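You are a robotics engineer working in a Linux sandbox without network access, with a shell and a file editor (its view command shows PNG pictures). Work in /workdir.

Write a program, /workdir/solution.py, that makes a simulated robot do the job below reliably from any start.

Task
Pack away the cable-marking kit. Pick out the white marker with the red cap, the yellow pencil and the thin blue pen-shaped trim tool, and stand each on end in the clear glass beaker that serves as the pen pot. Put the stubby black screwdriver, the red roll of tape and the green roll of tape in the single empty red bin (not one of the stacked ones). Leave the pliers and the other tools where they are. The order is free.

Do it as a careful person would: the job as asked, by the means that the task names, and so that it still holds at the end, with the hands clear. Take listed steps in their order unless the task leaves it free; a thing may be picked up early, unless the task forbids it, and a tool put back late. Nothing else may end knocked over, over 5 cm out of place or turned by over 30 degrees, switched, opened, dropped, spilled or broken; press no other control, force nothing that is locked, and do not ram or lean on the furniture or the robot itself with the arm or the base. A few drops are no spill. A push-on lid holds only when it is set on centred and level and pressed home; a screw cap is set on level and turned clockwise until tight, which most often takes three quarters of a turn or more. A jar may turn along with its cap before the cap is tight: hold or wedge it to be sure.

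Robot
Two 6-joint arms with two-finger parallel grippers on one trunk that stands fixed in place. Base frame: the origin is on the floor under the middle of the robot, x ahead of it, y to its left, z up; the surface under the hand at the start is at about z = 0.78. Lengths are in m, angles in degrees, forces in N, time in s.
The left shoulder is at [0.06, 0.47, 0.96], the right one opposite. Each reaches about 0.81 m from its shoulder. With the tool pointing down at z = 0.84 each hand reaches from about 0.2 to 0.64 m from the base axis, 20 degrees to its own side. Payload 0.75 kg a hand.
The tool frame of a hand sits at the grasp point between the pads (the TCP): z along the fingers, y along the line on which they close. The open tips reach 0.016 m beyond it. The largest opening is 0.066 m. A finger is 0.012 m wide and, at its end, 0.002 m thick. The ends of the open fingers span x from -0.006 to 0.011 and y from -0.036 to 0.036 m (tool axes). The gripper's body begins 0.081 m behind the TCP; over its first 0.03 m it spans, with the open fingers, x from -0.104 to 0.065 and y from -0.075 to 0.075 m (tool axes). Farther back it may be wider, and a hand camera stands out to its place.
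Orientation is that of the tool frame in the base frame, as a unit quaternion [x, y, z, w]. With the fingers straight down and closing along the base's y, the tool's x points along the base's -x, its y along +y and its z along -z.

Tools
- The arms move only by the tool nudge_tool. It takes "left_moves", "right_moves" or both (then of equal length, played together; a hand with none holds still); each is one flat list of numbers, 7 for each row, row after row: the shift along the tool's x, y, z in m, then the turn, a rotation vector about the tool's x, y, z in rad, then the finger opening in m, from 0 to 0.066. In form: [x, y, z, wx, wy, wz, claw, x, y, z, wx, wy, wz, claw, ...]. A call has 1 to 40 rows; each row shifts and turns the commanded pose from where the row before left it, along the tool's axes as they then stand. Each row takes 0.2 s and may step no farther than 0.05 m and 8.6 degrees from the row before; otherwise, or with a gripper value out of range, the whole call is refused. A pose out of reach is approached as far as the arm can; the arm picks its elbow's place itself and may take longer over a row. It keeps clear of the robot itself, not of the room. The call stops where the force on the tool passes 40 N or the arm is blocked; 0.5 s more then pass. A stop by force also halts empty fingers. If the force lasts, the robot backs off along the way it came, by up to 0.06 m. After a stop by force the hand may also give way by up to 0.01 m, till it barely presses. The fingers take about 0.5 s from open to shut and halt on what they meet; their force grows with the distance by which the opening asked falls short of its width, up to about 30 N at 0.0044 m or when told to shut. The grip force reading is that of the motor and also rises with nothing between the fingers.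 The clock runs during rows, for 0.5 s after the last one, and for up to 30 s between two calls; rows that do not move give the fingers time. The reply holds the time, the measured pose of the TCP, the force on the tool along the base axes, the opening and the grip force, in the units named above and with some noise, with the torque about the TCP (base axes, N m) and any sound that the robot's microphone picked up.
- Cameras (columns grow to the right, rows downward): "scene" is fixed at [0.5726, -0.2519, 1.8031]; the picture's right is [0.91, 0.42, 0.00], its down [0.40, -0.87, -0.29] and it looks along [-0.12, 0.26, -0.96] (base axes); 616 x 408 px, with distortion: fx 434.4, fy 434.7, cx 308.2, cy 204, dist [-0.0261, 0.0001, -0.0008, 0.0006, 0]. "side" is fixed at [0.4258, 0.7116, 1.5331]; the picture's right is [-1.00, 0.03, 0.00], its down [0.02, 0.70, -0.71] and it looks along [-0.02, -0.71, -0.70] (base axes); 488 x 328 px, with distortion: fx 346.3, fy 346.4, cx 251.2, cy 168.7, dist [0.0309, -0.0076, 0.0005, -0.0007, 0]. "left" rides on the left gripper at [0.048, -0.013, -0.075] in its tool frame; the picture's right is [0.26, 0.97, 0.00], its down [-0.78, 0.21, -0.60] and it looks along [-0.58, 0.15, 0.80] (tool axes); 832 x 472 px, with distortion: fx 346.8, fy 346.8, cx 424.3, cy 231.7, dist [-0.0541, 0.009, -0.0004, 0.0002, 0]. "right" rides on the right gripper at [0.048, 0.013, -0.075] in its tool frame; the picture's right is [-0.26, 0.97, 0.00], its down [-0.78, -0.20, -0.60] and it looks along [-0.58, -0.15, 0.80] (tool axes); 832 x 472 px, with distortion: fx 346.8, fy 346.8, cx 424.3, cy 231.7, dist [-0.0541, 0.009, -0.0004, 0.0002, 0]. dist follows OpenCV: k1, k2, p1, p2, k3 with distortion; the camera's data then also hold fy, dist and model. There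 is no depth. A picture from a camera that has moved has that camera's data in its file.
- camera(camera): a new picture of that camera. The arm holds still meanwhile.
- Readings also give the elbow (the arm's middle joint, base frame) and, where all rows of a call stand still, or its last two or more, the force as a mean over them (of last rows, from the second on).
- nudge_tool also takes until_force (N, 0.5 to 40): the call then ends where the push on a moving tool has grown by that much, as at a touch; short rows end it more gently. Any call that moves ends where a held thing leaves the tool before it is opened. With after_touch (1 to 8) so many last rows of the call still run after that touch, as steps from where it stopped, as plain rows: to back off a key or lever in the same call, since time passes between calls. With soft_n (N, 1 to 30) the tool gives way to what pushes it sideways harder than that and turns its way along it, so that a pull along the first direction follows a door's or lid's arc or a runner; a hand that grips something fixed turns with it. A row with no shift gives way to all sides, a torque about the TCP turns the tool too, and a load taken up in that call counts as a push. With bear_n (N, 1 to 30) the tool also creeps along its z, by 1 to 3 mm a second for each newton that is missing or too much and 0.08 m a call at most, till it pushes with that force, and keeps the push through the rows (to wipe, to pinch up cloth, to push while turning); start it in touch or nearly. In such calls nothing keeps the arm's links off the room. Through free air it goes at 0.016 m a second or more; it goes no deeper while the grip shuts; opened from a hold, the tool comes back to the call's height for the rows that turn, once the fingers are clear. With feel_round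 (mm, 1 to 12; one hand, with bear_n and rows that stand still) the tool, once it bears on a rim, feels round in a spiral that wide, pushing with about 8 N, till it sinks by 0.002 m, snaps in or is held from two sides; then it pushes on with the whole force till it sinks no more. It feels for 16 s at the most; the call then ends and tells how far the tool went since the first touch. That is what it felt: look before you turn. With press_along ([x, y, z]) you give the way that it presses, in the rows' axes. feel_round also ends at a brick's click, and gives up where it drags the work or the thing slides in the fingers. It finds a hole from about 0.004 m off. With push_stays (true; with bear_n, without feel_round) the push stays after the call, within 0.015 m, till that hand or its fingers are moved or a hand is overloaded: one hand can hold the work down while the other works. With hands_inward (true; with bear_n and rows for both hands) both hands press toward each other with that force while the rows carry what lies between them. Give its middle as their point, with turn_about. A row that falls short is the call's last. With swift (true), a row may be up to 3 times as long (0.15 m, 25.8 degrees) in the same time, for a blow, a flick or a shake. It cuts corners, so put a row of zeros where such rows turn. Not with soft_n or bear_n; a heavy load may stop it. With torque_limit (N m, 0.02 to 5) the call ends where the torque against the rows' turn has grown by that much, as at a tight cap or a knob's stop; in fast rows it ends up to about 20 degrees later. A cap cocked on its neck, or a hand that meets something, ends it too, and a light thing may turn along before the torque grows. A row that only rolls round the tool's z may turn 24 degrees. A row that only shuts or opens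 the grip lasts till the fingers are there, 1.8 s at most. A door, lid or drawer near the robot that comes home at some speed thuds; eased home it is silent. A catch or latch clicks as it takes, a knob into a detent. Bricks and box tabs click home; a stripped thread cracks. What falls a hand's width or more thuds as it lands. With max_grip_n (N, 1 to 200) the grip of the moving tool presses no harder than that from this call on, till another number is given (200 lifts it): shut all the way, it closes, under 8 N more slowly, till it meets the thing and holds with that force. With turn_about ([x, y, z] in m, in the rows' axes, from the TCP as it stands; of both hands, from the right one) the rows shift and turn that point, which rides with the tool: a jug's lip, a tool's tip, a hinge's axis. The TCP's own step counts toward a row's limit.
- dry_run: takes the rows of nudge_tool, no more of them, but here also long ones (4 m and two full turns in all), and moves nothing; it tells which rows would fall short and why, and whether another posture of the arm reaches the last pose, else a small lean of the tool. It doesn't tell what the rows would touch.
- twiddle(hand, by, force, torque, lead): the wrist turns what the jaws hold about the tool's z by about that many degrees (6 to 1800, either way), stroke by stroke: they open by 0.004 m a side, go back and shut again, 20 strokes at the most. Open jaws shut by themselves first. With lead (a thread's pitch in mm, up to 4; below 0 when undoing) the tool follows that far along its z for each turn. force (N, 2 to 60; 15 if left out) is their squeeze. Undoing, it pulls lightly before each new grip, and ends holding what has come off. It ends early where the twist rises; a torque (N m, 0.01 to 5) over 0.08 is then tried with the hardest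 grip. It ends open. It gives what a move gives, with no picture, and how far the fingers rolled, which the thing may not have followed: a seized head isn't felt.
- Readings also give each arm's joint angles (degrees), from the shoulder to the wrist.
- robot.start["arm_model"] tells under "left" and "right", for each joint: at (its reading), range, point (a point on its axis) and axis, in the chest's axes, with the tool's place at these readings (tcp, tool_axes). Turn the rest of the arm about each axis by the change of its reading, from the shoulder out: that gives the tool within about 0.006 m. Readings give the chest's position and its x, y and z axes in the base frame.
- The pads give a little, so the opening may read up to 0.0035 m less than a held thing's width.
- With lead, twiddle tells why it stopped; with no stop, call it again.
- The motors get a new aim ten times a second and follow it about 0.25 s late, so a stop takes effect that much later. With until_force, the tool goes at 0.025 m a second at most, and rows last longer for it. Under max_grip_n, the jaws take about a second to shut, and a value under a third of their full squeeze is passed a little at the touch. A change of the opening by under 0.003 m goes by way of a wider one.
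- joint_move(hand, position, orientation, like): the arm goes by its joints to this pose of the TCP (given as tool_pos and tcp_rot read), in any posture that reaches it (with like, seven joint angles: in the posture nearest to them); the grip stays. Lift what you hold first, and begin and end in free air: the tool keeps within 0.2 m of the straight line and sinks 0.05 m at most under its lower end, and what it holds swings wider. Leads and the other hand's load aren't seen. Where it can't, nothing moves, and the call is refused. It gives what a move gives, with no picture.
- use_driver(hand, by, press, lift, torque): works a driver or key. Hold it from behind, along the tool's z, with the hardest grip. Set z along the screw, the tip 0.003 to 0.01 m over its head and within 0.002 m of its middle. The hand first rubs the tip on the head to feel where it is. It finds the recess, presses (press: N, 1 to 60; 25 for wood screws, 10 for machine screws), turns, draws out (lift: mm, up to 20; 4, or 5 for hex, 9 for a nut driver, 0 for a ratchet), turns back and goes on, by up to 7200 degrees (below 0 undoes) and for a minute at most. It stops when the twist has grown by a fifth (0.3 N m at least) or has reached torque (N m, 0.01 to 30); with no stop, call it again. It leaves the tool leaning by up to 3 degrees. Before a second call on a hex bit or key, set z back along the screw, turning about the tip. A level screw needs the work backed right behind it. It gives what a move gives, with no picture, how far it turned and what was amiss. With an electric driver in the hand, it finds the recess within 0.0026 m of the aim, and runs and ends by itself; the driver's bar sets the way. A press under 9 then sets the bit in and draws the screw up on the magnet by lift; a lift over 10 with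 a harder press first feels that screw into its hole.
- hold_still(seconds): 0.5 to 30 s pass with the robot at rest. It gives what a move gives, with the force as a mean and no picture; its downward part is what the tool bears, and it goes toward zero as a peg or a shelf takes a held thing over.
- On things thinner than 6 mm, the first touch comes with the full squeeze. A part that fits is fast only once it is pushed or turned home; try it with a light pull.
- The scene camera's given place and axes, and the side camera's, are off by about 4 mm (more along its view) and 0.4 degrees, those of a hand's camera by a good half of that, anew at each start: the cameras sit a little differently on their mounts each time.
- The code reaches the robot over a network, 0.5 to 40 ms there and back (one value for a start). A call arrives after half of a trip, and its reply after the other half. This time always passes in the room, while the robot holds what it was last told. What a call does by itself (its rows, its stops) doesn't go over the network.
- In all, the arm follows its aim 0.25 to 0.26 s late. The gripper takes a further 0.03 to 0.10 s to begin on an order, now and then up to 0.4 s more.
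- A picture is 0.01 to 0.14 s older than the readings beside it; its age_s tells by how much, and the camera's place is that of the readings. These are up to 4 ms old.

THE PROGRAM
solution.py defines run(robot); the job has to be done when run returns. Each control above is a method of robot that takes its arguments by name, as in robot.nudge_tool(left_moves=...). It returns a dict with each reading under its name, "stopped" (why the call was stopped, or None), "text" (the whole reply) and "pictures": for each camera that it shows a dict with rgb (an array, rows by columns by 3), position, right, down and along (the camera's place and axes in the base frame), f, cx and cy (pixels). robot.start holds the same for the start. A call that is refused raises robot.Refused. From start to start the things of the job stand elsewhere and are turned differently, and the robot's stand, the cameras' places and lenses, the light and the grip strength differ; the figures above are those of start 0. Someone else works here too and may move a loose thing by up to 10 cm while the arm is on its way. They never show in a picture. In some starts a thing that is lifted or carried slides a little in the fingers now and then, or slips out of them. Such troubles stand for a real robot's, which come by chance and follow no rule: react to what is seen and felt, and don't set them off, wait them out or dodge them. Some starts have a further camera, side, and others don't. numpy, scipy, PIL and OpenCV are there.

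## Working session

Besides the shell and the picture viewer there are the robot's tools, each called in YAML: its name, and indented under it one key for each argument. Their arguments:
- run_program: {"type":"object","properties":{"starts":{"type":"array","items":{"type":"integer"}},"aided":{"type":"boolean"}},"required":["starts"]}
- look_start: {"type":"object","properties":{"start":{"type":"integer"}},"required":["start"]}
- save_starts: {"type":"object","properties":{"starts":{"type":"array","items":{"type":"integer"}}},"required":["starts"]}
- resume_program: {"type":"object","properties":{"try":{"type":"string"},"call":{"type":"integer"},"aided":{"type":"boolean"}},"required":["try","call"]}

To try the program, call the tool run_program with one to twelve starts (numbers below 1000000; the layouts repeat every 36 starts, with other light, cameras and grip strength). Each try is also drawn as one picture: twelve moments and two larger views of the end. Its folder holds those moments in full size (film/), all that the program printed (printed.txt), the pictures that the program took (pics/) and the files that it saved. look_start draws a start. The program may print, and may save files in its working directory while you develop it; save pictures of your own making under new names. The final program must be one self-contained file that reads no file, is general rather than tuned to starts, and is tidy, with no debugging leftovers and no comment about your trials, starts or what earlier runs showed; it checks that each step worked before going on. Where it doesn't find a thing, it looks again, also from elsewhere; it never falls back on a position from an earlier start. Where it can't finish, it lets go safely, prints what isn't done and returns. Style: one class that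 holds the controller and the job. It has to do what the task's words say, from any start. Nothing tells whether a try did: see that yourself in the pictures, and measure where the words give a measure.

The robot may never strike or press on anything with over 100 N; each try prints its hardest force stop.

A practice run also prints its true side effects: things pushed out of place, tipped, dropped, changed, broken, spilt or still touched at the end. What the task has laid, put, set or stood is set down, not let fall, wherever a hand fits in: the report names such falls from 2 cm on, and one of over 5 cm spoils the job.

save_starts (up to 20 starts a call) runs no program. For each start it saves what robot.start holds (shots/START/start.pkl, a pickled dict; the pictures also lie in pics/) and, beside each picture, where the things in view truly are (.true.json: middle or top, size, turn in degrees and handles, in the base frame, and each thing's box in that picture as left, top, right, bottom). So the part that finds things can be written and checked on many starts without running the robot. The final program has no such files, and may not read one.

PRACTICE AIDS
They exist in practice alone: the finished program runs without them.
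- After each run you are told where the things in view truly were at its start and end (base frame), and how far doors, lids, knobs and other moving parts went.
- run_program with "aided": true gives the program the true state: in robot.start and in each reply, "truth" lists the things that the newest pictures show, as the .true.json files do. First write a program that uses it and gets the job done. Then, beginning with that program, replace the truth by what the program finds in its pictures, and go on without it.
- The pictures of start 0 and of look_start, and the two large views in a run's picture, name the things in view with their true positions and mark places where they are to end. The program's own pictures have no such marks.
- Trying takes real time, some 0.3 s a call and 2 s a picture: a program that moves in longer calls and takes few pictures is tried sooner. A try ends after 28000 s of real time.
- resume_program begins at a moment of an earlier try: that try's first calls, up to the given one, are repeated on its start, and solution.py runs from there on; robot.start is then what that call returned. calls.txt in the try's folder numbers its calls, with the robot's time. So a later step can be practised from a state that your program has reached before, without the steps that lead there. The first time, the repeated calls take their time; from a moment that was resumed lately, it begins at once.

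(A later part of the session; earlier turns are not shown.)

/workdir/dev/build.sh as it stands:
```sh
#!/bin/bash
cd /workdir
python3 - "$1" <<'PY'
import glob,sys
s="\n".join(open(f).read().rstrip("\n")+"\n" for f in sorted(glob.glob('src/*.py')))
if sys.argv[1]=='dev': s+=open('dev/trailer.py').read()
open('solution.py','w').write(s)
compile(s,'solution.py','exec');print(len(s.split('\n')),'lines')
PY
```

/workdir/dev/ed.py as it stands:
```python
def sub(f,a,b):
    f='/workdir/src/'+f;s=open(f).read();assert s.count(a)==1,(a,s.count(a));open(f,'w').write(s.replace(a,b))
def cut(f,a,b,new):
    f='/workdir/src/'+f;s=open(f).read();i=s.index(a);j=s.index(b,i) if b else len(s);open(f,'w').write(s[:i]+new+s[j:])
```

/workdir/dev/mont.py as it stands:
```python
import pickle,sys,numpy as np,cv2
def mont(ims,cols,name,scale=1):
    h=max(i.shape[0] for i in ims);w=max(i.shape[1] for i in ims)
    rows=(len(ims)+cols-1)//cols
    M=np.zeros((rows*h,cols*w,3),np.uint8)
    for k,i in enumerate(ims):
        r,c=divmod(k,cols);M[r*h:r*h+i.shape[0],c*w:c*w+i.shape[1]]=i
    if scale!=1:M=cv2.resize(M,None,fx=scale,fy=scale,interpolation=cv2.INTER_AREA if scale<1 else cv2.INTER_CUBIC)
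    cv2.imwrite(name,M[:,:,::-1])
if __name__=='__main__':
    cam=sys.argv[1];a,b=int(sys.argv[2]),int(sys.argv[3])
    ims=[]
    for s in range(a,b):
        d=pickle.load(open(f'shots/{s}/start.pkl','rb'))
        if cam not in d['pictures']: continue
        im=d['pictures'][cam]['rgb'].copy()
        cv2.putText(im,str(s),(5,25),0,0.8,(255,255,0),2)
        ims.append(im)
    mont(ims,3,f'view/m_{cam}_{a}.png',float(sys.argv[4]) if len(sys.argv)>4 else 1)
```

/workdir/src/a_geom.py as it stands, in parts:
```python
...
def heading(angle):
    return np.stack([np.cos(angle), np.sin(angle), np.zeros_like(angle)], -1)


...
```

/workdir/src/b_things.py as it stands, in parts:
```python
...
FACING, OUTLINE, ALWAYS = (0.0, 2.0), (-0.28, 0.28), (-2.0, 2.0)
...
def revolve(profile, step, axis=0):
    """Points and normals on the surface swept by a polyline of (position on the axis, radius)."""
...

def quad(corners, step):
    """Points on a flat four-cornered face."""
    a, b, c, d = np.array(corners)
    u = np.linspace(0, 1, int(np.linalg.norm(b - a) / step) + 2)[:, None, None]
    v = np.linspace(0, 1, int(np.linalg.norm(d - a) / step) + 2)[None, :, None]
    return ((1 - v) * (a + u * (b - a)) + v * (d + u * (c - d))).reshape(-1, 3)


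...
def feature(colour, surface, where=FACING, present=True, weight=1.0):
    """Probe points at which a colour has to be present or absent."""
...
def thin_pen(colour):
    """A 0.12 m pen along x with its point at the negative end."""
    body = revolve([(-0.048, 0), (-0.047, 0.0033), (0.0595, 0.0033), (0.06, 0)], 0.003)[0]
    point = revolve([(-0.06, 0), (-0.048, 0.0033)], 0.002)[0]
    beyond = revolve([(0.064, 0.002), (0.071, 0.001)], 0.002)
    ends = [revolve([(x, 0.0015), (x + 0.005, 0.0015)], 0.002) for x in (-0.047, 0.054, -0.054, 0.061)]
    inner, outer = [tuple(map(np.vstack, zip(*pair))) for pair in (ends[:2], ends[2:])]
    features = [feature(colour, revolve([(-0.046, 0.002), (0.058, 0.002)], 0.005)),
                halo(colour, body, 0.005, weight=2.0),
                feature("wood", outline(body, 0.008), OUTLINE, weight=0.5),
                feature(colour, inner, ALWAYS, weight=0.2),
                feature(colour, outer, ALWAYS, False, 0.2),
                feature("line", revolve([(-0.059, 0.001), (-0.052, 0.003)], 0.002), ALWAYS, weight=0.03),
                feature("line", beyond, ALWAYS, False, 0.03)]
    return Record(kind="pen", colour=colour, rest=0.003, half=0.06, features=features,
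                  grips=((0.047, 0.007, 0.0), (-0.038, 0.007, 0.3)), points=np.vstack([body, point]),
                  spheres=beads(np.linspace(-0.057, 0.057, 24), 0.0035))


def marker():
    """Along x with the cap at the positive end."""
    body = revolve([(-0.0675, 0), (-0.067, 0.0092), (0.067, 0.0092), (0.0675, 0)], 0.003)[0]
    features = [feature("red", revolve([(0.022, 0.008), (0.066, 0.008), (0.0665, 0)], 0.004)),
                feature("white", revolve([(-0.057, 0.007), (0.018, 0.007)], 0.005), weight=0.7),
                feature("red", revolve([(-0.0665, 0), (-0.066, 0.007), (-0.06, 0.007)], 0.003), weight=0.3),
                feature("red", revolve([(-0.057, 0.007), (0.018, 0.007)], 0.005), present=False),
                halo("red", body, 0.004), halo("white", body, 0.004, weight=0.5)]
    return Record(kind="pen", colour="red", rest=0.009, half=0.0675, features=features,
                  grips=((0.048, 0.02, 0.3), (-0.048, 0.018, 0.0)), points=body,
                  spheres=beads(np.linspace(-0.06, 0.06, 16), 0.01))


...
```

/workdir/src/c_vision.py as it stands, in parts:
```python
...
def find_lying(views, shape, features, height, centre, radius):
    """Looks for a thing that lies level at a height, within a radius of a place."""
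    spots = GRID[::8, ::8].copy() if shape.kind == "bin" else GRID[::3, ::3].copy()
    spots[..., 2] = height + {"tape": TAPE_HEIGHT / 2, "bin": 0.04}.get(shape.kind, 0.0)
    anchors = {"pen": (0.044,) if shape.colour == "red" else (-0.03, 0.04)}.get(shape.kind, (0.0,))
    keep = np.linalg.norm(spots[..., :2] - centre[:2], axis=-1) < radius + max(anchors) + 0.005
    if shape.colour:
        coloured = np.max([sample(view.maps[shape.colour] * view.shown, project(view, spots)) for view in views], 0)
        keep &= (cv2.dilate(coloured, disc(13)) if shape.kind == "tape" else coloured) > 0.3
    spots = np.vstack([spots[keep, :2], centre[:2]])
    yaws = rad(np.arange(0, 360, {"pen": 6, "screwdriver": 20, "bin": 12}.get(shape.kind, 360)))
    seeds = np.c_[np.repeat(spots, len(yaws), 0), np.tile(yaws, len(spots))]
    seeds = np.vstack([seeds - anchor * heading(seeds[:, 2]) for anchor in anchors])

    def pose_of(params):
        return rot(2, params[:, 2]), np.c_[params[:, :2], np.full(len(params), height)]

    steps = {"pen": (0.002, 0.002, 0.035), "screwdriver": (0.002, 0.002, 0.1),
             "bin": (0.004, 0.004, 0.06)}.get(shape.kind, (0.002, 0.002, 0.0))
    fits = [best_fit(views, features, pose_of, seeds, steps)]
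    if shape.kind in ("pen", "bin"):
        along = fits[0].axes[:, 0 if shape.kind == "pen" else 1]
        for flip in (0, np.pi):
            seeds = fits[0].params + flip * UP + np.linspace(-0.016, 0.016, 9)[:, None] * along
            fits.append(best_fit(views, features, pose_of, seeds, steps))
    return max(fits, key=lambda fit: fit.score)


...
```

```bash
cd /workdir && head -150 runs/008_start0/log.txt | cut -c1-170
```

```text
LOOK t=4 n=2 scene
LOOK t=8 n=4 left
   grain True 0.88 shift [-0.4  1.2 -1.6] 2.9s
LOOK t=8 n=5 right
   grain True 0.85 shift [ 2.4  0.8 -3.2] 2.5s
LOOK t=17 n=7 left
   grain False 0.79 shift [-0.4 -1.7  0.4] 0.5s
LOOK t=17 n=8 right
   grain False 0.82 shift [-0.6 -1.9  0.7] 0.4s
LOOK t=21 n=10 left
   grain False 0.85 shift [-0.  -0.8  0.7] 0.5s
LOOK t=21 n=11 right
   grain False 0.84 shift [-1.1 -0.8 -1.3] 0.5s
   locate bin 1 0.55 True 0.90 sh 1.00 [482. -54. 780.] yaw -90 err [  2  -4 -40] tilt 0 0.2s
   locate bin 7 0.012 True 0.89 sh 1.00 [481. -55. 780.] yaw -91 err [  1  -5 -40] tilt 0 0.9s
   locate beaker 1 0.55 True 0.81 sh 1.00 [472.5 135.2 780. ] yaw 0 err [  3  -5 -47] tilt 0 0.3s
   locate marker 1 0.55 True 0.93 sh 1.00 [510.7 293.  789. ] yaw 93 err [ 0 -6  0] tilt 0 0.3s
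   locate pencil 1 0.55 True 0.92 sh 1.00 [465.5 275.8 783. ] yaw 92 err [ 2 -5  0] tilt 0 0.3s
   locate trim tool 1 0.55 True 0.91 sh 1.00 [387.   94.8 783. ] yaw -91 err [ 0 -1  0] tilt 0 0.7s
   locate red tape 1 0.55 True 0.89 sh 1.00 [ 519.2 -282.5  789.5] yaw 0 err [-3 -2  0] tilt 0 0.1s
   locate green tape 1 0.55 True 0.86 sh 1.00 [617.2 236.2 789.5] yaw 0 err [ 0 -5  0] tilt 0 0.1s
   locate screwdriver 1 0.55 True 0.94 sh 1.00 [ 436.2 -153.5  796.5] yaw -59 err [-1  2  0] tilt 0 0.4s
TAKE_STOCK t=21 n=12 
LOOK t=34 n=13 scene
   locate bin 1 0.012 True 0.90 sh 1.00 [482. -54. 780.] yaw -90 err [  2  -4 -40] tilt 0 0.1s
   locate beaker 1 0.012 True 0.81 sh 1.00 [472.5 135.2 780. ] yaw 0 err [  3  -5 -47] tilt 0 0.0s
   locate marker 1 0.012 True 0.93 sh 1.00 [510.7 293.  789. ] yaw 93 err [ 0 -6  0] tilt 0 0.2s
   locate pencil 1 0.012 True 0.92 sh 1.00 [465.5 275.8 783. ] yaw 92 err [ 2 -5  0] tilt 0 0.2s
   locate trim tool 1 0.012 True 0.91 sh 0.97 [387.   93.5 783. ] yaw -90 err [ 0 -2  0] tilt 0 0.3s
   locate red tape 1 0.012 True 0.89 sh 1.00 [ 519.2 -282.5  789.5] yaw 0 err [-3 -2  0] tilt 0 0.0s
   locate green tape 1 0.012 True 0.85 sh 1.00 [617.2 236.2 789.5] yaw 0 err [ 0 -5  0] tilt 0 0.0s
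   locate screwdriver 1 0.012 True 0.94 sh 1.00 [ 436.  -153.   796.5] yaw -59 err [-2  3  0] tilt 0 0.1s
  plan green tape bin left 0.6+5.8 w15 p0 c8 [ 0.008 -0.052 -2.002  0.489  0.014] 3.4s
PICK t=34 n=14 green tape left > bin
   glide 15 l to [606.1 259.5 878.3] off [-0.6 -1.5 -1.4] 0.3 deg F [-21.2, 9.6, 0.1] w 0.0657
LOOK t=45 n=15 left
   grain False 0.86 shift [-1.8  0.   0.5] 0.2s
   locate green tape 1 0.012 True 0.97 sh 1.00 [618.8 235.2 789.5] yaw 0 err [ 2 -6  0] tilt 0 0.0s
   glide 17 l to [607.7 258.5 823.3] off [-0.7 -0.5  0.1] 0.2 deg F [3.3, -1.9, 5.0] w 0.0348
   glide 18 l to [607.7 258.5 801.3] off [-0.4  1.3  1.6] 0.2 deg F [4.3, -2.9, 4.9] w 0.0348
   grip 19 l 0.0 -> 0.0128 30.2 F [4.6, -1.7, 6.5]
   glide 20 l to [606.6 259.8 877.6] off [-0.3  3.   0.5] 0.2 deg F [-0.7, 0.3, -9.5] w 0.0128
PUT t=52 n=20 left bin
   glide 21 l to [450.3 -55.5 932.5] off [ -1.    0.6 -15. ] 1.5 deg F [-2.9, 4.0, -2.8] w 0.0127
LOOK t=57 n=21 left
   grain False 0.81 shift [1.9 0.1 3.6] 0.4s
LOOK t=57 n=22 scene
   locate bin 2 0.012 True 0.87 sh 0.91 [482.  -53.5 780. ] yaw -91 err [  2  -4 -40] tilt 0 0.3s
   glide 24 l to [450.4 -57.1 918. ] off [-0.1  0.4 -0.2] 0.2 deg F [-15.8, 23.8, -4.5] w 0.0127
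   glide 25 l to [450.4 -57.1 851. ] off [-2.6 -0.5 -0.4] 0.4 deg F [3.1, -3.4, 5.3] w 0.0127
   glide 26 l to [450.4 -57.1 831. ] off [ 1.3 -0.   0.8] 0.2 deg F [2.1, -4.2, 5.1] w 0.0127
   grip 27 l 0.024 -> 0.0235 0.0 F [2.5, -4.6, 4.3]
   glide 28 l to [451.6 -57.1 926.8] off [-1.1  0.8  1.4] 0.6 deg F [0.4, 1.8, -8.2] w 0.0235
TAKE_STOCK t=66 n=28 
LOOK t=73 n=29 scene
   locate bin 1 0.012 True 0.90 sh 1.00 [482. -54. 780.] yaw -90 err [  2  -4 -40] tilt 0 0.1s
   locate beaker 1 0.012 True 0.81 sh 1.00 [472.5 135.2 780. ] yaw 0 err [  3  -5 -47] tilt 0 0.0s
   locate marker 1 0.012 True 0.93 sh 1.00 [510.7 293.  789. ] yaw 93 err [ 0 -6  0] tilt 0 0.3s
   locate pencil 1 0.012 True 0.92 sh 1.00 [465.5 275.8 783. ] yaw 92 err [ 2 -5  0] tilt 0 0.3s
   locate trim tool 1 0.012 True 0.91 sh 0.97 [387.   93.5 783. ] yaw -91 err [ 0 -2  0] tilt 0 0.3s
   locate red tape 1 0.012 True 0.89 sh 1.00 [ 519.2 -282.5  789.5] yaw 0 err [-3 -2  0] tilt 0 0.0s
   locate screwdriver 1 0.012 True 0.93 sh 1.00 [ 436.2 -153.5  796.5] yaw -59 err [-1  2  0] tilt 0 0.1s
  plan red tape bin right 0.7+2.7 w15 p-8 c-8 [ 0.008 -0.052 -0.158  0.044  0.017] 5.2s
PICK t=73 n=30 red tape right > bin
   glide 31 r to [ 545.  -282.3  879.1] off [0.7 0.3 2.1] 0.6 deg F [-20.0, -6.2, -0.3] w 0.066
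LOOK t=86 n=31 right
   grain False 0.79 shift [0.4 1.4 2.3] 0.2s
   locate red tape 1 0.012 True 0.98 sh 0.82 [ 518.7 -281.8  789.5] yaw 0 err [-3 -2  0] tilt 0 0.0s
   glide 33 r to [ 544.5 -281.5  824.1] off [0.5 0.3 1.6] 0.4 deg F [1.6, 1.0, 5.0] w 0.0351
   glide 34 r to [ 544.5 -281.5  802.1] off [ 0.  -0.6  0.1] 0.3 deg F [1.7, 0.9, 5.1] w 0.0351
   grip 35 r 0.0 -> 0.0133 30.2 F [4.7, 1.3, 6.0]
   glide 36 r to [ 544.2 -282.3  878.2] off [ 1.5 -0.8 -2.6] 0.2 deg F [1.3, 1.1, -8.0] w 0.0133
PUT t=92 n=36 right bin
   glide 37 r to [452.9 -66.4 950.8] off [ 2.  -1.4 -1.7] 0.4 deg F [3.5, 2.9, -5.8] w 0.0133
LOOK t=95 n=37 right
   grain False 0.86 shift [ 0.6 -2.9 -3.9] 0.4s
LOOK t=95 n=38 scene
   locate bin 2 0.012 True 0.88 sh 0.90 [481.5 -54.  780. ] yaw -90 err [  1  -4 -40] tilt 0 0.3s
   glide 40 r to [454.2 -66.8 942.8] off [-0.4  1.2 -0.1] 0.2 deg F [19.7, 18.7, 2.1] w 0.0133
   glide 41 r to [454.2 -66.8 875.8] off [ 0.6 -1.8 -0.3] 0.5 deg F [1.6, 1.7, 7.1] w 0.0133
   glide 42 r to [454.2 -66.8 855.8] off [-0.6  0.8 -0.2] 0.3 deg F [2.0, 1.6, 4.4] w 0.0133
   grip 43 r 0.024 -> 0.0235 0.1 F [-0.8, -0.5, 4.0]
   glide 44 r to [453.7 -66.  950.6] off [ 1.  -0.5 -0.2] 0.4 deg F [0.0, 1.9, -7.1] w 0.0235
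TAKE_STOCK t=104 n=44 
LOOK t=110 n=45 scene
   locate bin 1 0.012 True 0.90 sh 1.00 [482. -54. 780.] yaw -90 err [  2  -4 -40] tilt 0 0.2s
   locate beaker 1 0.012 True 0.81 sh 1.00 [472.5 135.2 780. ] yaw 0 err [  3  -5 -47] tilt 0 0.0s
   locate marker 1 0.012 True 0.93 sh 1.00 [510.7 293.  789. ] yaw 93 err [ 0 -6  0] tilt 0 0.3s
   locate pencil 1 0.012 True 0.92 sh 1.00 [465.5 276.  783. ] yaw 92 err [ 2 -5  0] tilt 0 0.3s
   locate trim tool 1 0.012 True 0.91 sh 0.97 [387.   93.5 783. ] yaw -91 err [ 0 -2  0] tilt 0 0.3s
   locate screwdriver 1 0.012 True 0.93 sh 1.00 [ 436.  -153.   796.5] yaw -59 err [-2  3  0] tilt 0 0.1s
  plan screwdriver bin right 1.1+0.8 w6 p8 c0 [-7.000e-03  7.000e-03  6.476e+00  3.440e-01  3.000e-03] 3.6s
PICK t=110 n=46 screwdriver right > bin
   glide 47 r to [ 461.3 -195.7  876.3] off [-1.2 -0.5  1. ] 0.4 deg F [-13.2, -8.5, 0.8] w 0.0658
LOOK t=120 n=47 right
   grain False 0.76 shift [-1.1 -1.   0.8] 0.2s
   locate screwdriver 1 0.012 True 0.74 sh 1.00 [ 437.5 -154.7  796.5] yaw -60 err [-1  1  0] tilt 0 0.2s
   glide 49 r to [ 462.3 -197.7  821.3] off [-2.2  1.1 -1.2] 0.1 deg F [1.9, 3.1, 4.1] w 0.0256
   glide 50 r to [ 462.3 -197.7  799.3] off [ 0.9 -2.4 -1.4] 0.3 deg F [3.3, 2.8, 3.8] w 0.0256
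   grip 51 r 0.0 -> 0.0055 29.8 F [-10.8, -7.0, 1.3]
   glide 52 r to [ 462.1 -201.4  872.7] off [-0.1 -1.  -1.3] 0.4 deg F [1.4, 2.0, -8.0] w 0.0055
PUT t=127 n=52 right bin
   glide 53 r to [540.4 -38.9 925.9] off [ 0.3 -0.8 -1.2] 0.3 deg F [-17.2, -14.9, -1.3] w 0.0055
LOOK t=130 n=53 right
   grain False 0.80 shift [-0.5 -1.9 -1.3] 0.3s
LOOK t=130 n=54 scene
   locate bin 2 0.012 True 0.96 sh 0.80 [481. -55. 780.] yaw -90 err [  1  -5 -40] tilt 0 0.4s
   glide 56 r to [545.9 -43.5 907.2] off [ 1.6 -1.9 -0.8] 0.3 deg F [-20.5, -16.9, -2.9] w 0.0055
   glide 57 r to [545.9 -43.5 840.2] off [-2.7  1.6 -2.1] 0.2 deg F [1.7, 1.7, 3.2] w 0.0055
   glide 58 r to [545.9 -43.5 820.2] off [ 0.3 -3.8 -3.5] 1.0 deg F [-17.9, -14.2, 2.1] w 0.0055
   grip 59 r 0.015 -> 0.0152 0.1 F [-10.3, -7.0, 2.7]
   glide 60 r to [546.2 -47.2 911.6] off [-0.4 -1.5 -1.5] 0.4 deg F [2.6, 2.0, -8.6] w 0.0152
TAKE_STOCK t=139 n=60 
LOOK t=146 n=61 scene
   locate bin 1 0.012 True 0.90 sh 1.00 [482. -54. 780.] yaw -90 err [  2  -4 -40] tilt 0 0.2s
   locate beaker 1 0.012 True 0.81 sh 1.00 [472.5 135.2 780. ] yaw 0 err [  3  -5 -47] tilt 0 0.0s
   locate marker 1 0.012 True 0.93 sh 1.00 [510.7 293.  789. ] yaw 93 err [ 0 -6  0] tilt 0 0.3s
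   locate pencil 1 0.012 True 0.92 sh 1.00 [465.5 276.  783. ] yaw 92 err [ 2 -5  0] tilt 0 0.3s
   locate trim tool 1 0.012 True 0.91 sh 0.97 [387.   93.5 783. ] yaw -90 err [ 0 -2  0] tilt 0 0.3s
  plan trim tool beaker left 0.0+0.6 w7 p0 c0 [-0.719  0.3   -0.019  0.     0.008] 1.0s
PICK t=146 n=62 trim tool left > beaker
   glide 63 l to [386.8  44.5 871.5] off [ 0.7 -3.4  1. ] 0.7 deg F [-11.8, 18.9, -1.4] w 0.0657
LOOK t=155 n=63 left
   grain False 0.75 shift [-1.6 -1.6  1.9] 0.2s
   locate trim tool 1 0.012 True 0.97 sh 0.48 [388.2  91.8 783. ] yaw -91 err [ 1 -4  0] tilt 0 0.3s
   glide 65 l to [387.2  42.8 816.5] off [-1.3  0.3  2.8] 0.3 deg F [2.6, -3.3, 4.8] w 0.0266
   glide 66 l to [387.2  42.8 794.5] off [ 1.   0.3 -1.9] 0.4 deg F [2.3, -3.9, 4.6] w 0.0266
   grip 67 l 0.0 -> 0.0059 30.3 F [-3.9, 4.9, 5.3]
   glide 68 l to [388.   43.3 869.1] off [-0.3  0.8  1. ] 0.5 deg F [-0.5, 0.9, -9.0] w 0.0059
PUT t=162 n=68 left beaker
   glide 69 l to [ 475.3  131.1 1014.4] off [-1.5  0.5  0. ] 0.1 deg F [10.3, -11.0, -3.2] w 0.0059
   glide 70 r to [ 397.4  -14.8 1041.1] off [-1.5 -1.   0.9] 0.3 deg F [-13.0, -15.8, -5.4] w 0.0662
LOOK t=173 n=70 right
   grain False 0.86 shift [ 0.  -0.5 -2.3] 0.5s
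   held blue 0.95 sh 0.66 [1.5 0. ] swing -2.2 [0.]
LOOK t=173 n=71 scene
   locate beaker 2 0.012 True 0.83 sh 1.00 [471.8 135.5 780. ] yaw 0 err [  2  -4 -47] tilt 0 0.1s
   glide 73 l to [ 471.8  135.5 1007. ] off [-1.7  0.3 -1.5] 0.6 deg F [1.4, -1.0, 6.4] w 0.0059
   glide 74 l to [471.8 135.5 920. ] off [1.2 1.3 1. ] 0.5 deg F [1.3, -1.6, 5.4] w 0.0059
   glide 75 l to [471.8 135.5 900. ] off [-0.1 -0.2 -1.1] 0.2 deg F [2.0, -1.7, 7.3] w 0.0059
   grip 76 l 0.016 -> 0.0158 0.0 F [1.5, 0.9, 3.4]
   glide 77 l to [ 471.7  135.3 1013.9] off [-1.8  3.   1.6] 0.2 deg F [-0.3, -1.1, -10.1] w 0.0158
LOOK t=187 n=78 right
   grain False 0.87 shift [-0.6  0.6 -1.5] 0.3s
LOOK t=187 n=79 scene
   leaning blue 0.93 sh 1.00 [-0.014  0.008  5.803  1.   ]
TAKE_STOCK t=187 n=80 
LOOK t=194 n=81 scene
   locate bin 1 0.012 True 0.90 sh 1.00 [482. -54. 780.] yaw -90 err [  2  -4 -40] tilt 0 0.2s
   locate beaker 1 0.012 True 0.76 sh 1.00 [472.5 135.2 780. ] yaw 0 err [  3  -5 -47] tilt 0 0.0s
```

View /workdir/runs/008_start0/film.png

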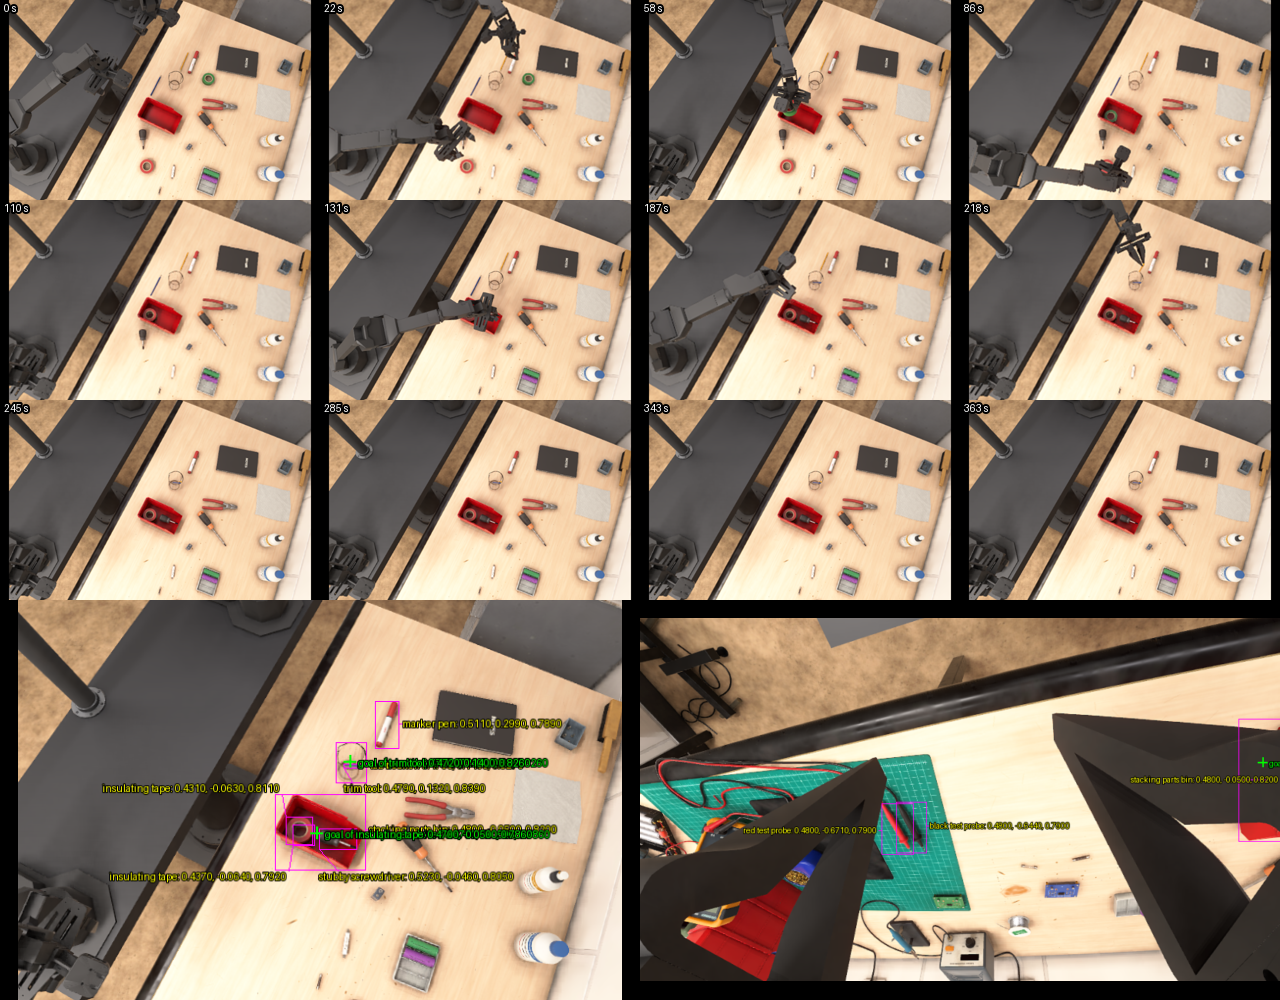

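```bash
cd /workdir && grep -n -A6 "PICK.*marker" runs/008_start0/log.txt | head -16 | cut -c1-170; tail -4 runs/008_start0/log.txt; grep -A6 "PICK.*marker" runs/008_start1/log.txt | head -8 | cut -c1-170; ls runs/008_start0/pics | head -60 | tr '\n' ' '; du -sh runs/008_start0
```

```text
187:PICK t=245 n=102 marker left > beaker
188-   glide 103 l to [513.6 243.1 876. ] off [-1.9 -0.2 -0.6] 0.1 deg F [-15.1, 7.9, -0.2] w 0.066
189-LOOK t=255 n=103 left
190-   grain False 0.82 shift [-2.5 -1.2 -0.6] 0.3s
191-   locate marker 1 0.012 False 0.16 sh 0.41 [465.9 312.7 789. ] yaw -33 err [ 0 -6  0] tilt 0 0.3s
192-PRINT trying again: the marker is not where it was
193-BACK_OFF t=255 n=104 
--
201:PICK t=265 n=109 marker left > beaker
202-   glide 110 l to [513.6 243.1 876. ] off [-1.1 -0.4 -0.7] 0.0 deg F [-14.4, 9.4, 0.7] w 0.066
203-LOOK t=275 n=110 left
204-   grain False 0.82 shift [-0.3 -1.2  0.1] 0.3s
205-   locate marker 1 0.012 False 0.18 sh 0.48 [510.5 331.5 789. ] yaw -92 err [ 0 -6  0] tilt 0 0.2s
206-PRINT trying again: the marker is not where it was
207-BACK_OFF t=275 n=111 
--
PRINT not done: the marker is not in the beaker
left [-1.4 -0.3  0.   5.8  3.2 -0.8] [13.2  2.5 -2.4 -0.9  0.5  1.5] [-0.   0.2  0. ]
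right [ 0.9  0.3  0.1 -4.6 -0.2  0.4] [-3.7  6.2 -2.3 -1.   1.5 -1.1] [ 0.3  0.2 -0. ]
END t=363 cpu=88
PICK t=251 n=102 marker left > beaker
   glide 103 l to [368.4 145.1 876. ] off [-0.2  1.2 -0.2] 0.3 deg F [-9.1, 10.9, 1.7] w 0.0658
LOOK t=259 n=103 left
   grain False 0.79 shift [-0.4  1.1 -0.6] 0.2s
   locate marker 1 0.012 False 0.16 sh 0.41 [277.  144.5 789. ] yaw 0 err [ 3 -7  0] tilt 0 0.3s
PRINT trying again: the marker is not where it was
BACK_OFF t=259 n=104 
--
000_left.json 000_left.png 000_right.json 000_right.png 000_scene.json 000_scene.png 000_side.json 000_side.png 003_scene.json 003_scene.png 005_left.json 005_left.png 006_right.json 006_right.png 010_left.json 010_left.png 011_right.json 011_right.png 013_left.json 013_left.png 014_right.json 014_right.png 018_scene.json 018_scene.png 021_left.json 021_left.png 029_left.json 029_left.png 030_scene.json 030_scene.png 039_scene.json 039_scene.png 042_right.json 042_right.png 049_right.json 049_right.png 050_scene.json 050_scene.png 059_scene.json 059_scene.png 062_right.json 062_right.png 069_right.json 069_right.png 070_scene.json 070_scene.png 078_scene.json 078_scene.png 081_left.json 081_left.png 089_right.json 089_right.png 090_scene.json 090_scene.png 098_right.json 098_right.png 099_scene.json 099_scene.png 101_scene.json 101_scene.png 47M	runs/008_start0
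```

```bash
cd /workdir && df -h . | tail -1; cat > dev/rp.py <<'EOF'
# helpers to read a run's log.pkl
import pickle,glob,cv2,numpy as np,sys
sys.path.insert(0,'/workdir/dev')
from mont import mont
def folder(r): return sorted(glob.glob('/workdir/runs/%s*'%r))[0] if '_' not in r else '/workdir/runs/'+r
def load(r):
    start,log=pickle.load(open(folder(r)+'/log.pkl','rb'))
    return start,log
def pic(log,n):
    "picture of call number n (1-based)"
    c,p=next(iter(log[n-1][2]['pictures'].items()));return c,{**p,'rgb':cv2.imdecode(p['rgb'],1)}
if __name__=='__main__':
    ims=[]
    for a in sys.argv[2:]:
        r,ns=a.split(':');s,log=load(r)
        for n in ns.split(','):
            c,p=pic(log,int(n));im=p['rgb'].copy();cv2.putText(im,r[4:]+':'+n,(5,25),0,.8,(255,255,0),2);ims.append(im)
    mont(ims,min(len(ims),2 if len(ims)<5 else 3),'/workdir/view/a.png',float(sys.argv[1]))
EOF
python3 dev/rp.py 0.8 008_start0:104,48 008_start1:104,64
```

```text
/dev/vda        252G  2.9G   79G   4% /
```

View /workdir/view/a.png

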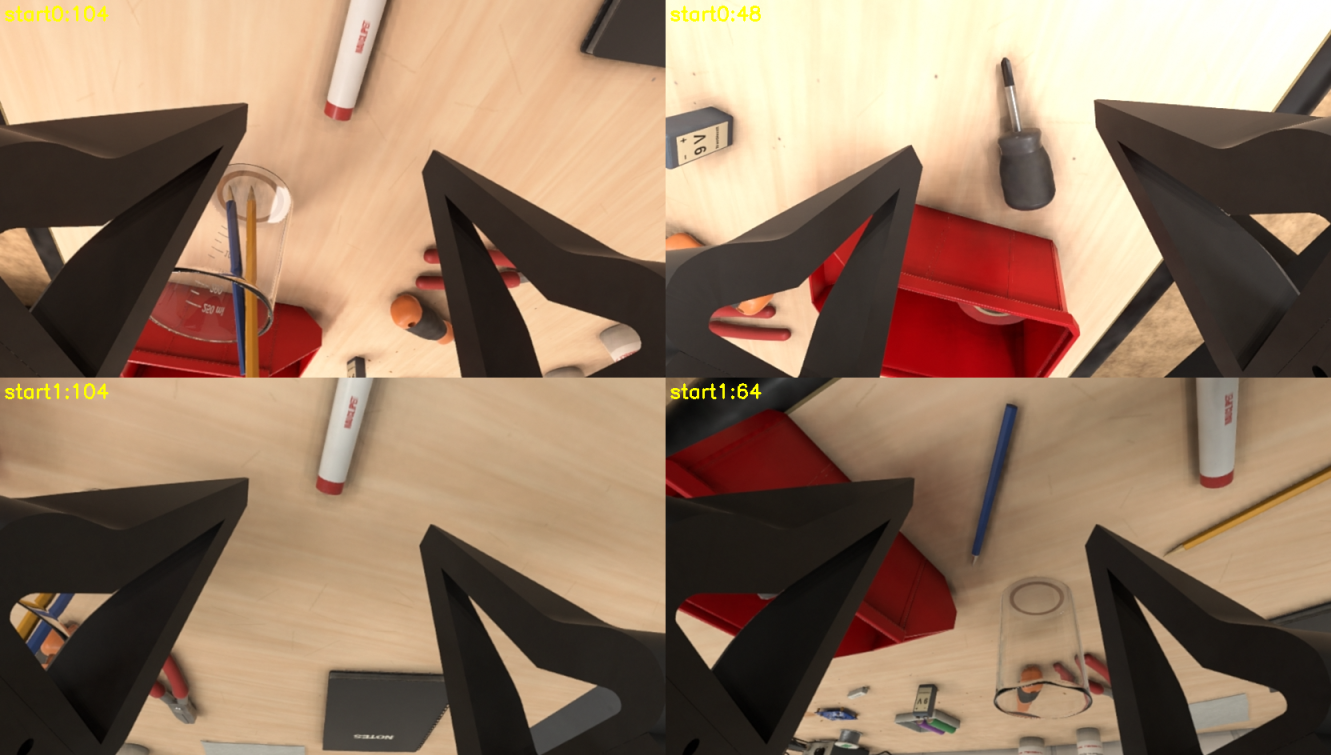

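```bash
cd /workdir/dev && python3 - <<'EOF'
from ed import *
cut('b_things.py','    features = [feature("red", revolve([(0.022','                feature("red", revolve([(-0.057','''    cap = revolve([(0.022, 0.008), (0.066, 0.008), (0.0665, 0)], 0.005)
    plug = revolve([(-0.0665, 0), (-0.066, 0.007), (-0.06, 0.007)], 0.003)
    features = [feature("red", joined(cap, plug), weight=1.2),
                feature("white", revolve([(-0.057, 0.007), (0.018, 0.007)], 0.005), weight=0.7),
''')
sub('b_things.py','''def quad(corners''','''def joined(*surfaces):
    return tuple(np.vstack(arrays) for arrays in zip(*surfaces))


def quad(corners''')
sub('b_things.py','''    inner, outer = [tuple(map(np.vstack, zip(*pair))) for pair in (ends[:2], ends[2:])]
''','')
sub('b_things.py','feature(colour, inner, ALWAYS','feature(colour, joined(*ends[:2]), ALWAYS')
sub('b_things.py','feature(colour, outer, ALWAYS','feature(colour, joined(*ends[2:]), ALWAYS')
sub('c_vision.py','''    seeds = np.vstack([seeds - anchor * heading(seeds[:, 2]) for anchor in anchors])
''','''    seeds = np.vstack([seeds - anchor * heading(seeds[:, 2]) for anchor in anchors] + [seeds[-len(yaws):]])
''')
EOF
cd .. && dev/build.sh dev
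```

```text
1406 lines
```

run_program:
  starts: [2,3,4,5,6,7,8,9]
  aided: true

```text
start 2: the program ran to its end; ended at 380 s after 150 calls; force stops 0; side effects: none; picture: runs/009_start2/film.png
truly, at the start (base frame, m): marker pen middle [0.433, 0.288, 0.789], turned 59.0 degrees; lab beaker middle [0.564, 0.047, 0.827], turned -4.0 degrees; pencil middle [0.421, 0.11, 0.783], turned 165.0 degrees; trim tool middle [0.382, 0.014, 0.783], turned 88.0 degrees; stubby screwdriver middle [0.451, -0.363, 0.796], turned -176.0 degrees; stacking parts bin middle [0.401, -0.1, 0.82], turned 80.0 degrees; insulating tape middle [0.523, -0.285, 0.789], turned -19.0 degrees; insulating tape middle [0.554, 0.143, 0.789], turned 55.0 degrees; nine volt battery middle [0.66, -0.17, 0.804], turned -102.0 degrees; power resistor middle [0.64, -0.3, 0.785], turned -75.0 degrees; blackened fuse middle [0.62, -0.4, 0.783], turned 10.0 degrees
truly, at the end (base frame, m): marker pen middle [0.433, 0.288, 0.789], turned 59.0 degrees; lab beaker middle [0.564, 0.047, 0.827], turned -4.0 degrees; pencil middle [0.566, 0.043, 0.837], turned -112.0 degrees; trim tool middle [0.578, 0.045, 0.84], turned -73.0 degrees; stubby screwdriver middle [0.366, -0.103, 0.837], turned -35.0 degrees; stacking parts bin middle [0.4, -0.1, 0.82], turned 80.0 degrees; insulating tape middle [0.351, -0.086, 0.811], turned 56.0 degrees; insulating tape middle [0.36, -0.102, 0.792], turned -85.0 degrees; black test probe middle [0.48, -0.694, 0.79], turned -87.0 degrees
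truly, parts that move: spray button slides from 0 (shut) to 6 (open) mm: -0 at the start, -0 to -0 on the way, -0 at the end
trying again: the straight way is out of reach
trying again: the marker is not where it was
trying again: the marker is not where it was
trying again: the marker is not where it was
trying again: the marker is not where it was
trying again: the marker is not where it was
trying again: the marker is not where it was
not done: the marker is not in the beaker

start 3: the program ran to its end; ended at 352 s after 135 calls; force stops 0; side effects: none; picture: runs/009_start3/film.png
truly, at the start (base frame, m): marker pen middle [0.419, 0.324, 0.789], turned -142.0 degrees; lab beaker middle [0.541, 0.112, 0.827], turned -75.0 degrees; pencil middle [0.323, 0.177, 0.783], turned -65.0 degrees; trim tool middle [0.381, 0.094, 0.783], turned 93.0 degrees; stubby screwdriver middle [0.325, -0.217, 0.796], turned -80.0 degrees; stacking parts bin middle [0.467, -0.05, 0.82], turned -122.0 degrees; insulating tape middle [0.54, -0.318, 0.789], turned -117.0 degrees; insulating tape middle [0.564, 0.223, 0.789], turned 132.0 degrees
truly, at the end (base frame, m): marker pen middle [0.419, 0.324, 0.789], turned -142.0 degrees; lab beaker middle [0.541, 0.112, 0.827], turned -75.0 degrees; pencil middle [0.55, 0.102, 0.84], turned -92.0 degrees; trim tool middle [0.435, 0.068, 0.783], turned 95.0 degrees; stubby screwdriver middle [0.468, -0.061, 0.823], turned -50.0 degrees; stacking parts bin middle [0.467, -0.05, 0.82], turned -122.0 degrees; insulating tape middle [0.433, -0.022, 0.811], turned -73.0 degrees; insulating tape middle [0.44, -0.03, 0.792], turned 13.0 degrees; black test probe middle [0.48, -0.644, 0.79], turned -87.0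 degrees; red test probe middle [0.48, -0.672, 0.79], turned -87.0 degrees
trying again: the fingers missed the trim tool
trying again: the marker is not where it was
trying again: the marker is not where it was
trying again: the marker is not where it was
trying again: the marker is not where it was
trying again: the marker is not where it was
trying again: the marker is not where it was
not done: the trim tool is not in the beaker
not done: the marker is not in the beaker

start 4: the program ran to its end; ended at 366 s after 144 calls; force stops 0; side effects: none; picture: runs/009_start4/film.png
truly, at the start (base frame, m): marker pen middle [0.447, 0.239, 0.789], turned 164.0 degrees; lab beaker middle [0.597, 0.02, 0.827], turned 106.0 degrees; pencil middle [0.561, 0.219, 0.783], turned 2.0 degrees; trim tool middle [0.468, 0.067, 0.783], turned -45.0 degrees; stubby screwdriver middle [0.423, -0.333, 0.796], turned -15.0 degrees; stacking parts bin middle [0.401, -0.151, 0.82], turned -5.0 degrees; insulating tape middle [0.566, -0.312, 0.789], turned -153.0 degrees; insulating tape middle [0.653, 0.188, 0.789], turned 61.0 degrees
truly, at the end (base frame, m): marker pen middle [0.447, 0.239, 0.789], turned 164.0 degrees; lab beaker middle [0.597, 0.02, 0.827], turned 106.0 degrees; pencil middle [0.603, 0.014, 0.841], turned -116.0 degrees; trim tool middle [0.593, 0.01, 0.837], turned -73.0 degrees; stubby screwdriver middle [0.417, -0.092, 0.823], turned 83.0 degrees; stacking parts bin middle [0.402, -0.15, 0.82], turned -6.0 degrees; insulating tape middle [0.394, -0.2, 0.792], turned -166.0 degrees; insulating tape middle [0.418, -0.128, 0.792], turned -12.0 degrees
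truly, parts that move: spray button slides from 0 (shut) to 6 (open) mm: -0 at the start, -0 to -0 on the way, -0 at the end
trying again: the marker is not where it was
trying again: the marker is not where it was
trying again: the marker is not where it was
trying again: the marker is not where it was
trying again: the marker is not where it was
trying again: the marker is not where it was
not done: the marker is not in the beaker

start 5: the program ran to its end; ended at 346 s after 136 calls; force stops 0; side effects: none; picture: runs/009_start5/film.png
truly, at the start (base frame, m): marker pen middle [0.432, 0.215, 0.789], turned 127.0 degrees; lab beaker middle [0.403, 0.083, 0.827], turned 131.0 degrees; pencil middle [0.285, 0.174, 0.783], turned 95.0 degrees; trim tool middle [0.294, -0.097, 0.783], turned 16.0 degrees; stubby screwdriver middle [0.346, -0.337, 0.796], turned 73.0 degrees; stacking parts bin middle [0.445, -0.125, 0.82], turned -163.0 degrees; insulating tape middle [0.456, -0.424, 0.789], turned 0.0 degrees; insulating tape middle [0.557, 0.15, 0.789], turned 53.0 degrees; nine volt battery middle [0.61, -0.22, 0.804], turned -102.0 degrees
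truly, at the end (base frame, m): marker pen middle [0.421, 0.081, 0.851], turned -113.0 degrees; lab beaker middle [0.403, 0.083, 0.827], turned 131.0 degrees; pencil middle [0.384, 0.08, 0.842], turned -56.0 degrees; trim tool middle [0.396, 0.077, 0.839], turned 136.0 degrees; stubby screwdriver middle [0.445, -0.106, 0.819], turned -69.0 degrees; stacking parts bin middle [0.445, -0.125, 0.82], turned -163.0 degrees; insulating tape middle [0.453, -0.148, 0.792], turned 31.0 degrees; insulating tape middle [0.436, -0.084, 0.792], turned 2.0 degrees; blackened fuse middle [0.57, -0.45, 0.783], turned 10.0 degrees; black test probe middle [0.43, -0.744, 0.79], turned -87.0 degrees

start 6: the program ran to its end; ended at 441 s after 169 calls; force stops 0; side effects: none; picture: runs/009_start6/film.png
truly, at the start (base frame, m): marker pen middle [0.414, 0.228, 0.789], turned 13.0 degrees; lab beaker middle [0.562, -0.004, 0.827], turned 77.0 degrees; pencil middle [0.353, 0.108, 0.783], turned 135.0 degrees; trim tool middle [0.473, 0.05, 0.783], turned 6.0 degrees; stubby screwdriver middle [0.366, -0.278, 0.796], turned -146.0 degrees; stacking parts bin middle [0.453, -0.128, 0.82], turned 98.0 degrees; insulating tape middle [0.541, -0.309, 0.789], turned 157.0 degrees; insulating tape middle [0.576, 0.154, 0.789], turned -161.0 degrees
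truly, at the end (base frame, m): marker pen middle [0.414, 0.228, 0.789], turned 13.0 degrees; lab beaker middle [0.562, -0.004, 0.827], turned 77.0 degrees; pencil middle [0.577, -0.005, 0.842], turned -131.0 degrees; trim tool middle [0.571, -0.011, 0.84], turned -107.0 degrees; stubby screwdriver middle [0.416, -0.132, 0.802], turned -173.0 degrees; stacking parts bin middle [0.452, -0.128, 0.82], turned 98.0 degrees; insulating tape middle [0.498, -0.126, 0.792], turned -102.0 degrees; insulating tape middle [0.501, -0.124, 0.811], turned -119.0 degrees
truly, parts that move: spray button slides from 0 (shut) to 6 (open) mm: -0 at the start, -0 to -0 on the way, -0 at the end
trying again: the fingers missed the green tape
trying again: the marker is not where it was
trying again: the marker is not where it was
trying again: the marker is not where it was
trying again: the marker is not where it was
trying again: the marker is not where it was
trying again: the marker is not where it was
not done: the marker is not in the beaker

start 7: the program ran to its end; ended at 380 s after 147 calls; force stops 0; side effects: none; picture: runs/009_start7/film.png
truly, at the start (base frame, m): marker pen middle [0.407, 0.216, 0.789], turned 8.0 degrees; lab beaker middle [0.565, 0.014, 0.827], turned -92.0 degrees; pencil middle [0.35, 0.11, 0.783], turned -139.0 degrees; trim tool middle [0.434, 0.117, 0.783], turned 22.0 degrees; stubby screwdriver middle [0.444, -0.277, 0.796], turned 87.0 degrees; stacking parts bin middle [0.399, -0.101, 0.82], turned -92.0 degrees; insulating tape middle [0.525, -0.299, 0.789], turned -113.0 degrees; insulating tape middle [0.572, 0.179, 0.789], turned 104.0 degrees; nine volt battery middle [0.66, -0.17, 0.804], turned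 -102.0 degrees; power resistor middle [0.64, -0.3, 0.785], turned -75.0 degrees
truly, at the end (base frame, m): marker pen middle [0.575, 0.0, 0.85], turned 90.0 degrees; lab beaker middle [0.565, 0.014, 0.827], turned -92.0 degrees; pencil middle [0.552, -0.002, 0.841], turned -64.0 degrees; trim tool middle [0.562, 0.001, 0.839], turned -174.0 degrees; stubby screwdriver middle [0.38, -0.103, 0.82], turned -6.0 degrees; stacking parts bin middle [0.399, -0.101, 0.82], turned -92.0 degrees; insulating tape middle [0.351, -0.102, 0.792], turned -26.0 degrees; insulating tape middle [0.344, -0.083, 0.827], turned 3.0 degrees; black test probe middle [0.48, -0.694, 0.79], turned -87.0 degrees
truly, parts that move: spray button slides from 0 (shut) to 6 (open) mm: -0 at the start, -0 to -0 on the way, -0 at the end
trying again: the fingers missed the green tape
trying again: stopped in row 1 (left hand): the held thing left the tool; the commanded pose is now the measured one

start 8: the program ran to its end; ended at 355 s after 143 calls; force stops 0; side effects: none; picture: runs/009_start8/film.png
truly, at the start (base frame, m): marker pen middle [0.587, 0.233, 0.789], turned 91.0 degrees; lab beaker middle [0.496, 0.14, 0.827], turned 80.0 degrees; pencil middle [0.426, 0.327, 0.783], turned -161.0 degrees; trim tool middle [0.472, 0.001, 0.783], turned -137.0 degrees; stubby screwdriver middle [0.441, -0.193, 0.796], turned -62.0 degrees; stacking parts bin middle [0.59, -0.043, 0.82], turned 3.0 degrees; insulating tape middle [0.592, -0.28, 0.789], turned 123.0 degrees; insulating tape middle [0.72, 0.253, 0.789], turned 179.0 degrees
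truly, at the end (base frame, m): marker pen middle [0.499, 0.159, 0.851], turned 30.0 degrees; lab beaker middle [0.496, 0.14, 0.827], turned 80.0 degrees; pencil middle [0.502, 0.139, 0.838], turned -133.0 degrees; trim tool middle [0.508, 0.152, 0.841], turned 142.0 degrees; stubby screwdriver middle [0.612, 0.034, 0.825], turned 49.0 degrees; stacking parts bin middle [0.581, -0.044, 0.82], turned 1.0 degrees; insulating tape middle [0.596, -0.067, 0.792], turned 110.0 degrees; insulating tape middle [0.592, -0.006, 0.792], turned 150.0 degrees; black test probe middle [0.53, -0.644, 0.79], turned -87.0 degrees
truly, parts that move: spray button slides from 0 (shut) to 6 (open) mm: -0 at the start, -0 to -0 on the way, -0 at the end
trying again: the straight way is out of reach
trying again: the straight way is out of reach

start 9: the program ran to its end; ended at 391 s after 157 calls; force stops 1, the hardest at 40 N; side effects: none; picture: runs/009_start9/film.png
truly, at the start (base frame, m): marker pen middle [0.413, 0.313, 0.789], turned -84.0 degrees; lab beaker middle [0.439, 0.096, 0.827], turned 67.0 degrees; pencil middle [0.356, 0.192, 0.783], turned 114.0 degrees; trim tool middle [0.323, 0.085, 0.783], turned 123.0 degrees; stubby screwdriver middle [0.386, -0.276, 0.796], turned 65.0 degrees; stacking parts bin middle [0.44, -0.05, 0.82], turned 83.0 degrees; insulating tape middle [0.514, -0.233, 0.789], turned 88.0 degrees; insulating tape middle [0.685, 0.236, 0.789], turned -3.0 degrees; nine volt battery middle [0.61, -0.12, 0.804], turned -102.0 degrees; power resistor middle [0.59, -0.25, 0.785], turned -75.0 degrees; blackened fuse middle [0.57, -0.35, 0.783], turned 10.0 degrees; pliers middle [0.673, 0.128, 0.788], turned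 18.0 degrees
truly, at the end (base frame, m): marker pen middle [0.434, 0.098, 0.851], turned 59.0 degrees; lab beaker middle [0.431, 0.115, 0.827], turned 66.0 degrees; pencil middle [0.421, 0.113, 0.837], turned -142.0 degrees; trim tool middle [0.411, 0.123, 0.843], turned -111.0 degrees; stubby screwdriver middle [0.471, -0.046, 0.818], turned 168.0 degrees; stacking parts bin middle [0.449, -0.056, 0.82], turned 84.0 degrees; insulating tape middle [0.494, -0.053, 0.792], turned 113.0 degrees; insulating tape middle [0.505, -0.058, 0.835], turned 163.0 degrees; black test probe middle [0.43, -0.644, 0.79], turned -87.0 degrees; red test probe middle [0.43, -0.672, 0.79], turned -87.0 degrees; glass fuse middle [0.58, -0.45, 0.783], turned -20.0 degrees; blackened fuse middle [0.57, -0.35, 0.783], turned 10.0 degrees
truly, parts that move: spray button slides from 0 (shut) to 6 (open) mm: -0 at the start, -0 to -0 on the way, -0 at the end
trying again: the fingers missed the green tape
trying again: stopped in row 1 (left hand): the force on the tool passed its limit at 40 N (the readings are from after the stop); the commanded pose is now the measured one
trying again: the marker is not where it was
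trying again: the straight way is out of reach
trying again: row 1 steps farther than a row can; nothing moved
```

```bash
cd /workdir; for s in 2 3 4 6 9; do grep -A4 "PICK.*marker" runs/009_start$s/log.txt | grep locate | head -2| cut -c1-170; done; ls -la --time-style=full-iso runs/009_start*/log.pkl | cut -c24-; grep -h SOUND runs/009*/log.txt | head
```

```text
   locate marker 1 0.012 False 0.54 sh 0.23 [426.8 288.1 789. ] yaw 60 err [-5  0  0] tilt 0 0.3s
   locate marker 1 0.012 False 0.54 sh 0.23 [426.8 287.8 789. ] yaw 60 err [-5  0  0] tilt 0 0.4s
   locate marker 1 0.012 False 0.55 sh 0.24 [426.6 323.9 789. ] yaw -142 err [ 8 -1  0] tilt 0 0.4s
   locate marker 1 0.012 False 0.55 sh 0.24 [427.3 324.6 789. ] yaw -142 err [ 8 -1  0] tilt 0 0.4s
   locate marker 1 0.012 False 0.55 sh 0.23 [446.8 237.7 789. ] yaw 163 err [-2 -2  0] tilt 0 0.4s
   locate marker 1 0.012 False 0.55 sh 0.23 [447.3 237.4 789. ] yaw 164 err [-2 -2  0] tilt 0 0.3s
   locate marker 1 0.012 False 0.54 sh 0.24 [417.7 229.9 789. ] yaw 11 err [3 3 0] tilt 0 0.3s
   locate marker 1 0.012 False 0.53 sh 0.23 [417.7 230.9 789. ] yaw 11 err [3 3 0] tilt 0 0.3s
   locate marker 1 0.012 False 0.56 sh 0.24 [405.8 314.5 789. ] yaw -85 err [-6  2  0] tilt 0 0.4s
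   locate marker 1 0.012 True 0.99 sh 1.00 [406.4 313.3 789. ] yaw -84 err [-7  0  0] tilt 0 0.4s
t 23443258 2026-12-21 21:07:51.020275149 +0000 runs/009_start2/log.pkl
t 21012181 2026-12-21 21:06:46.296272051 +0000 runs/009_start3/log.pkl
t 23165647 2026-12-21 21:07:37.480274501 +0000 runs/009_start4/log.pkl
t 20799653 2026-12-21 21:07:00.916272751 +0000 runs/009_start5/log.pkl
t 23325502 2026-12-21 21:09:55.460281104 +0000 runs/009_start6/log.pkl
t 21812818 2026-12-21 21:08:42.060277591 +0000 runs/009_start7/log.pkl
t 22192782 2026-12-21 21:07:59.552275557 +0000 runs/009_start8/log.pkl
t 22009940 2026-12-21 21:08:50.848278012 +0000 runs/009_start9/log.pkl
```

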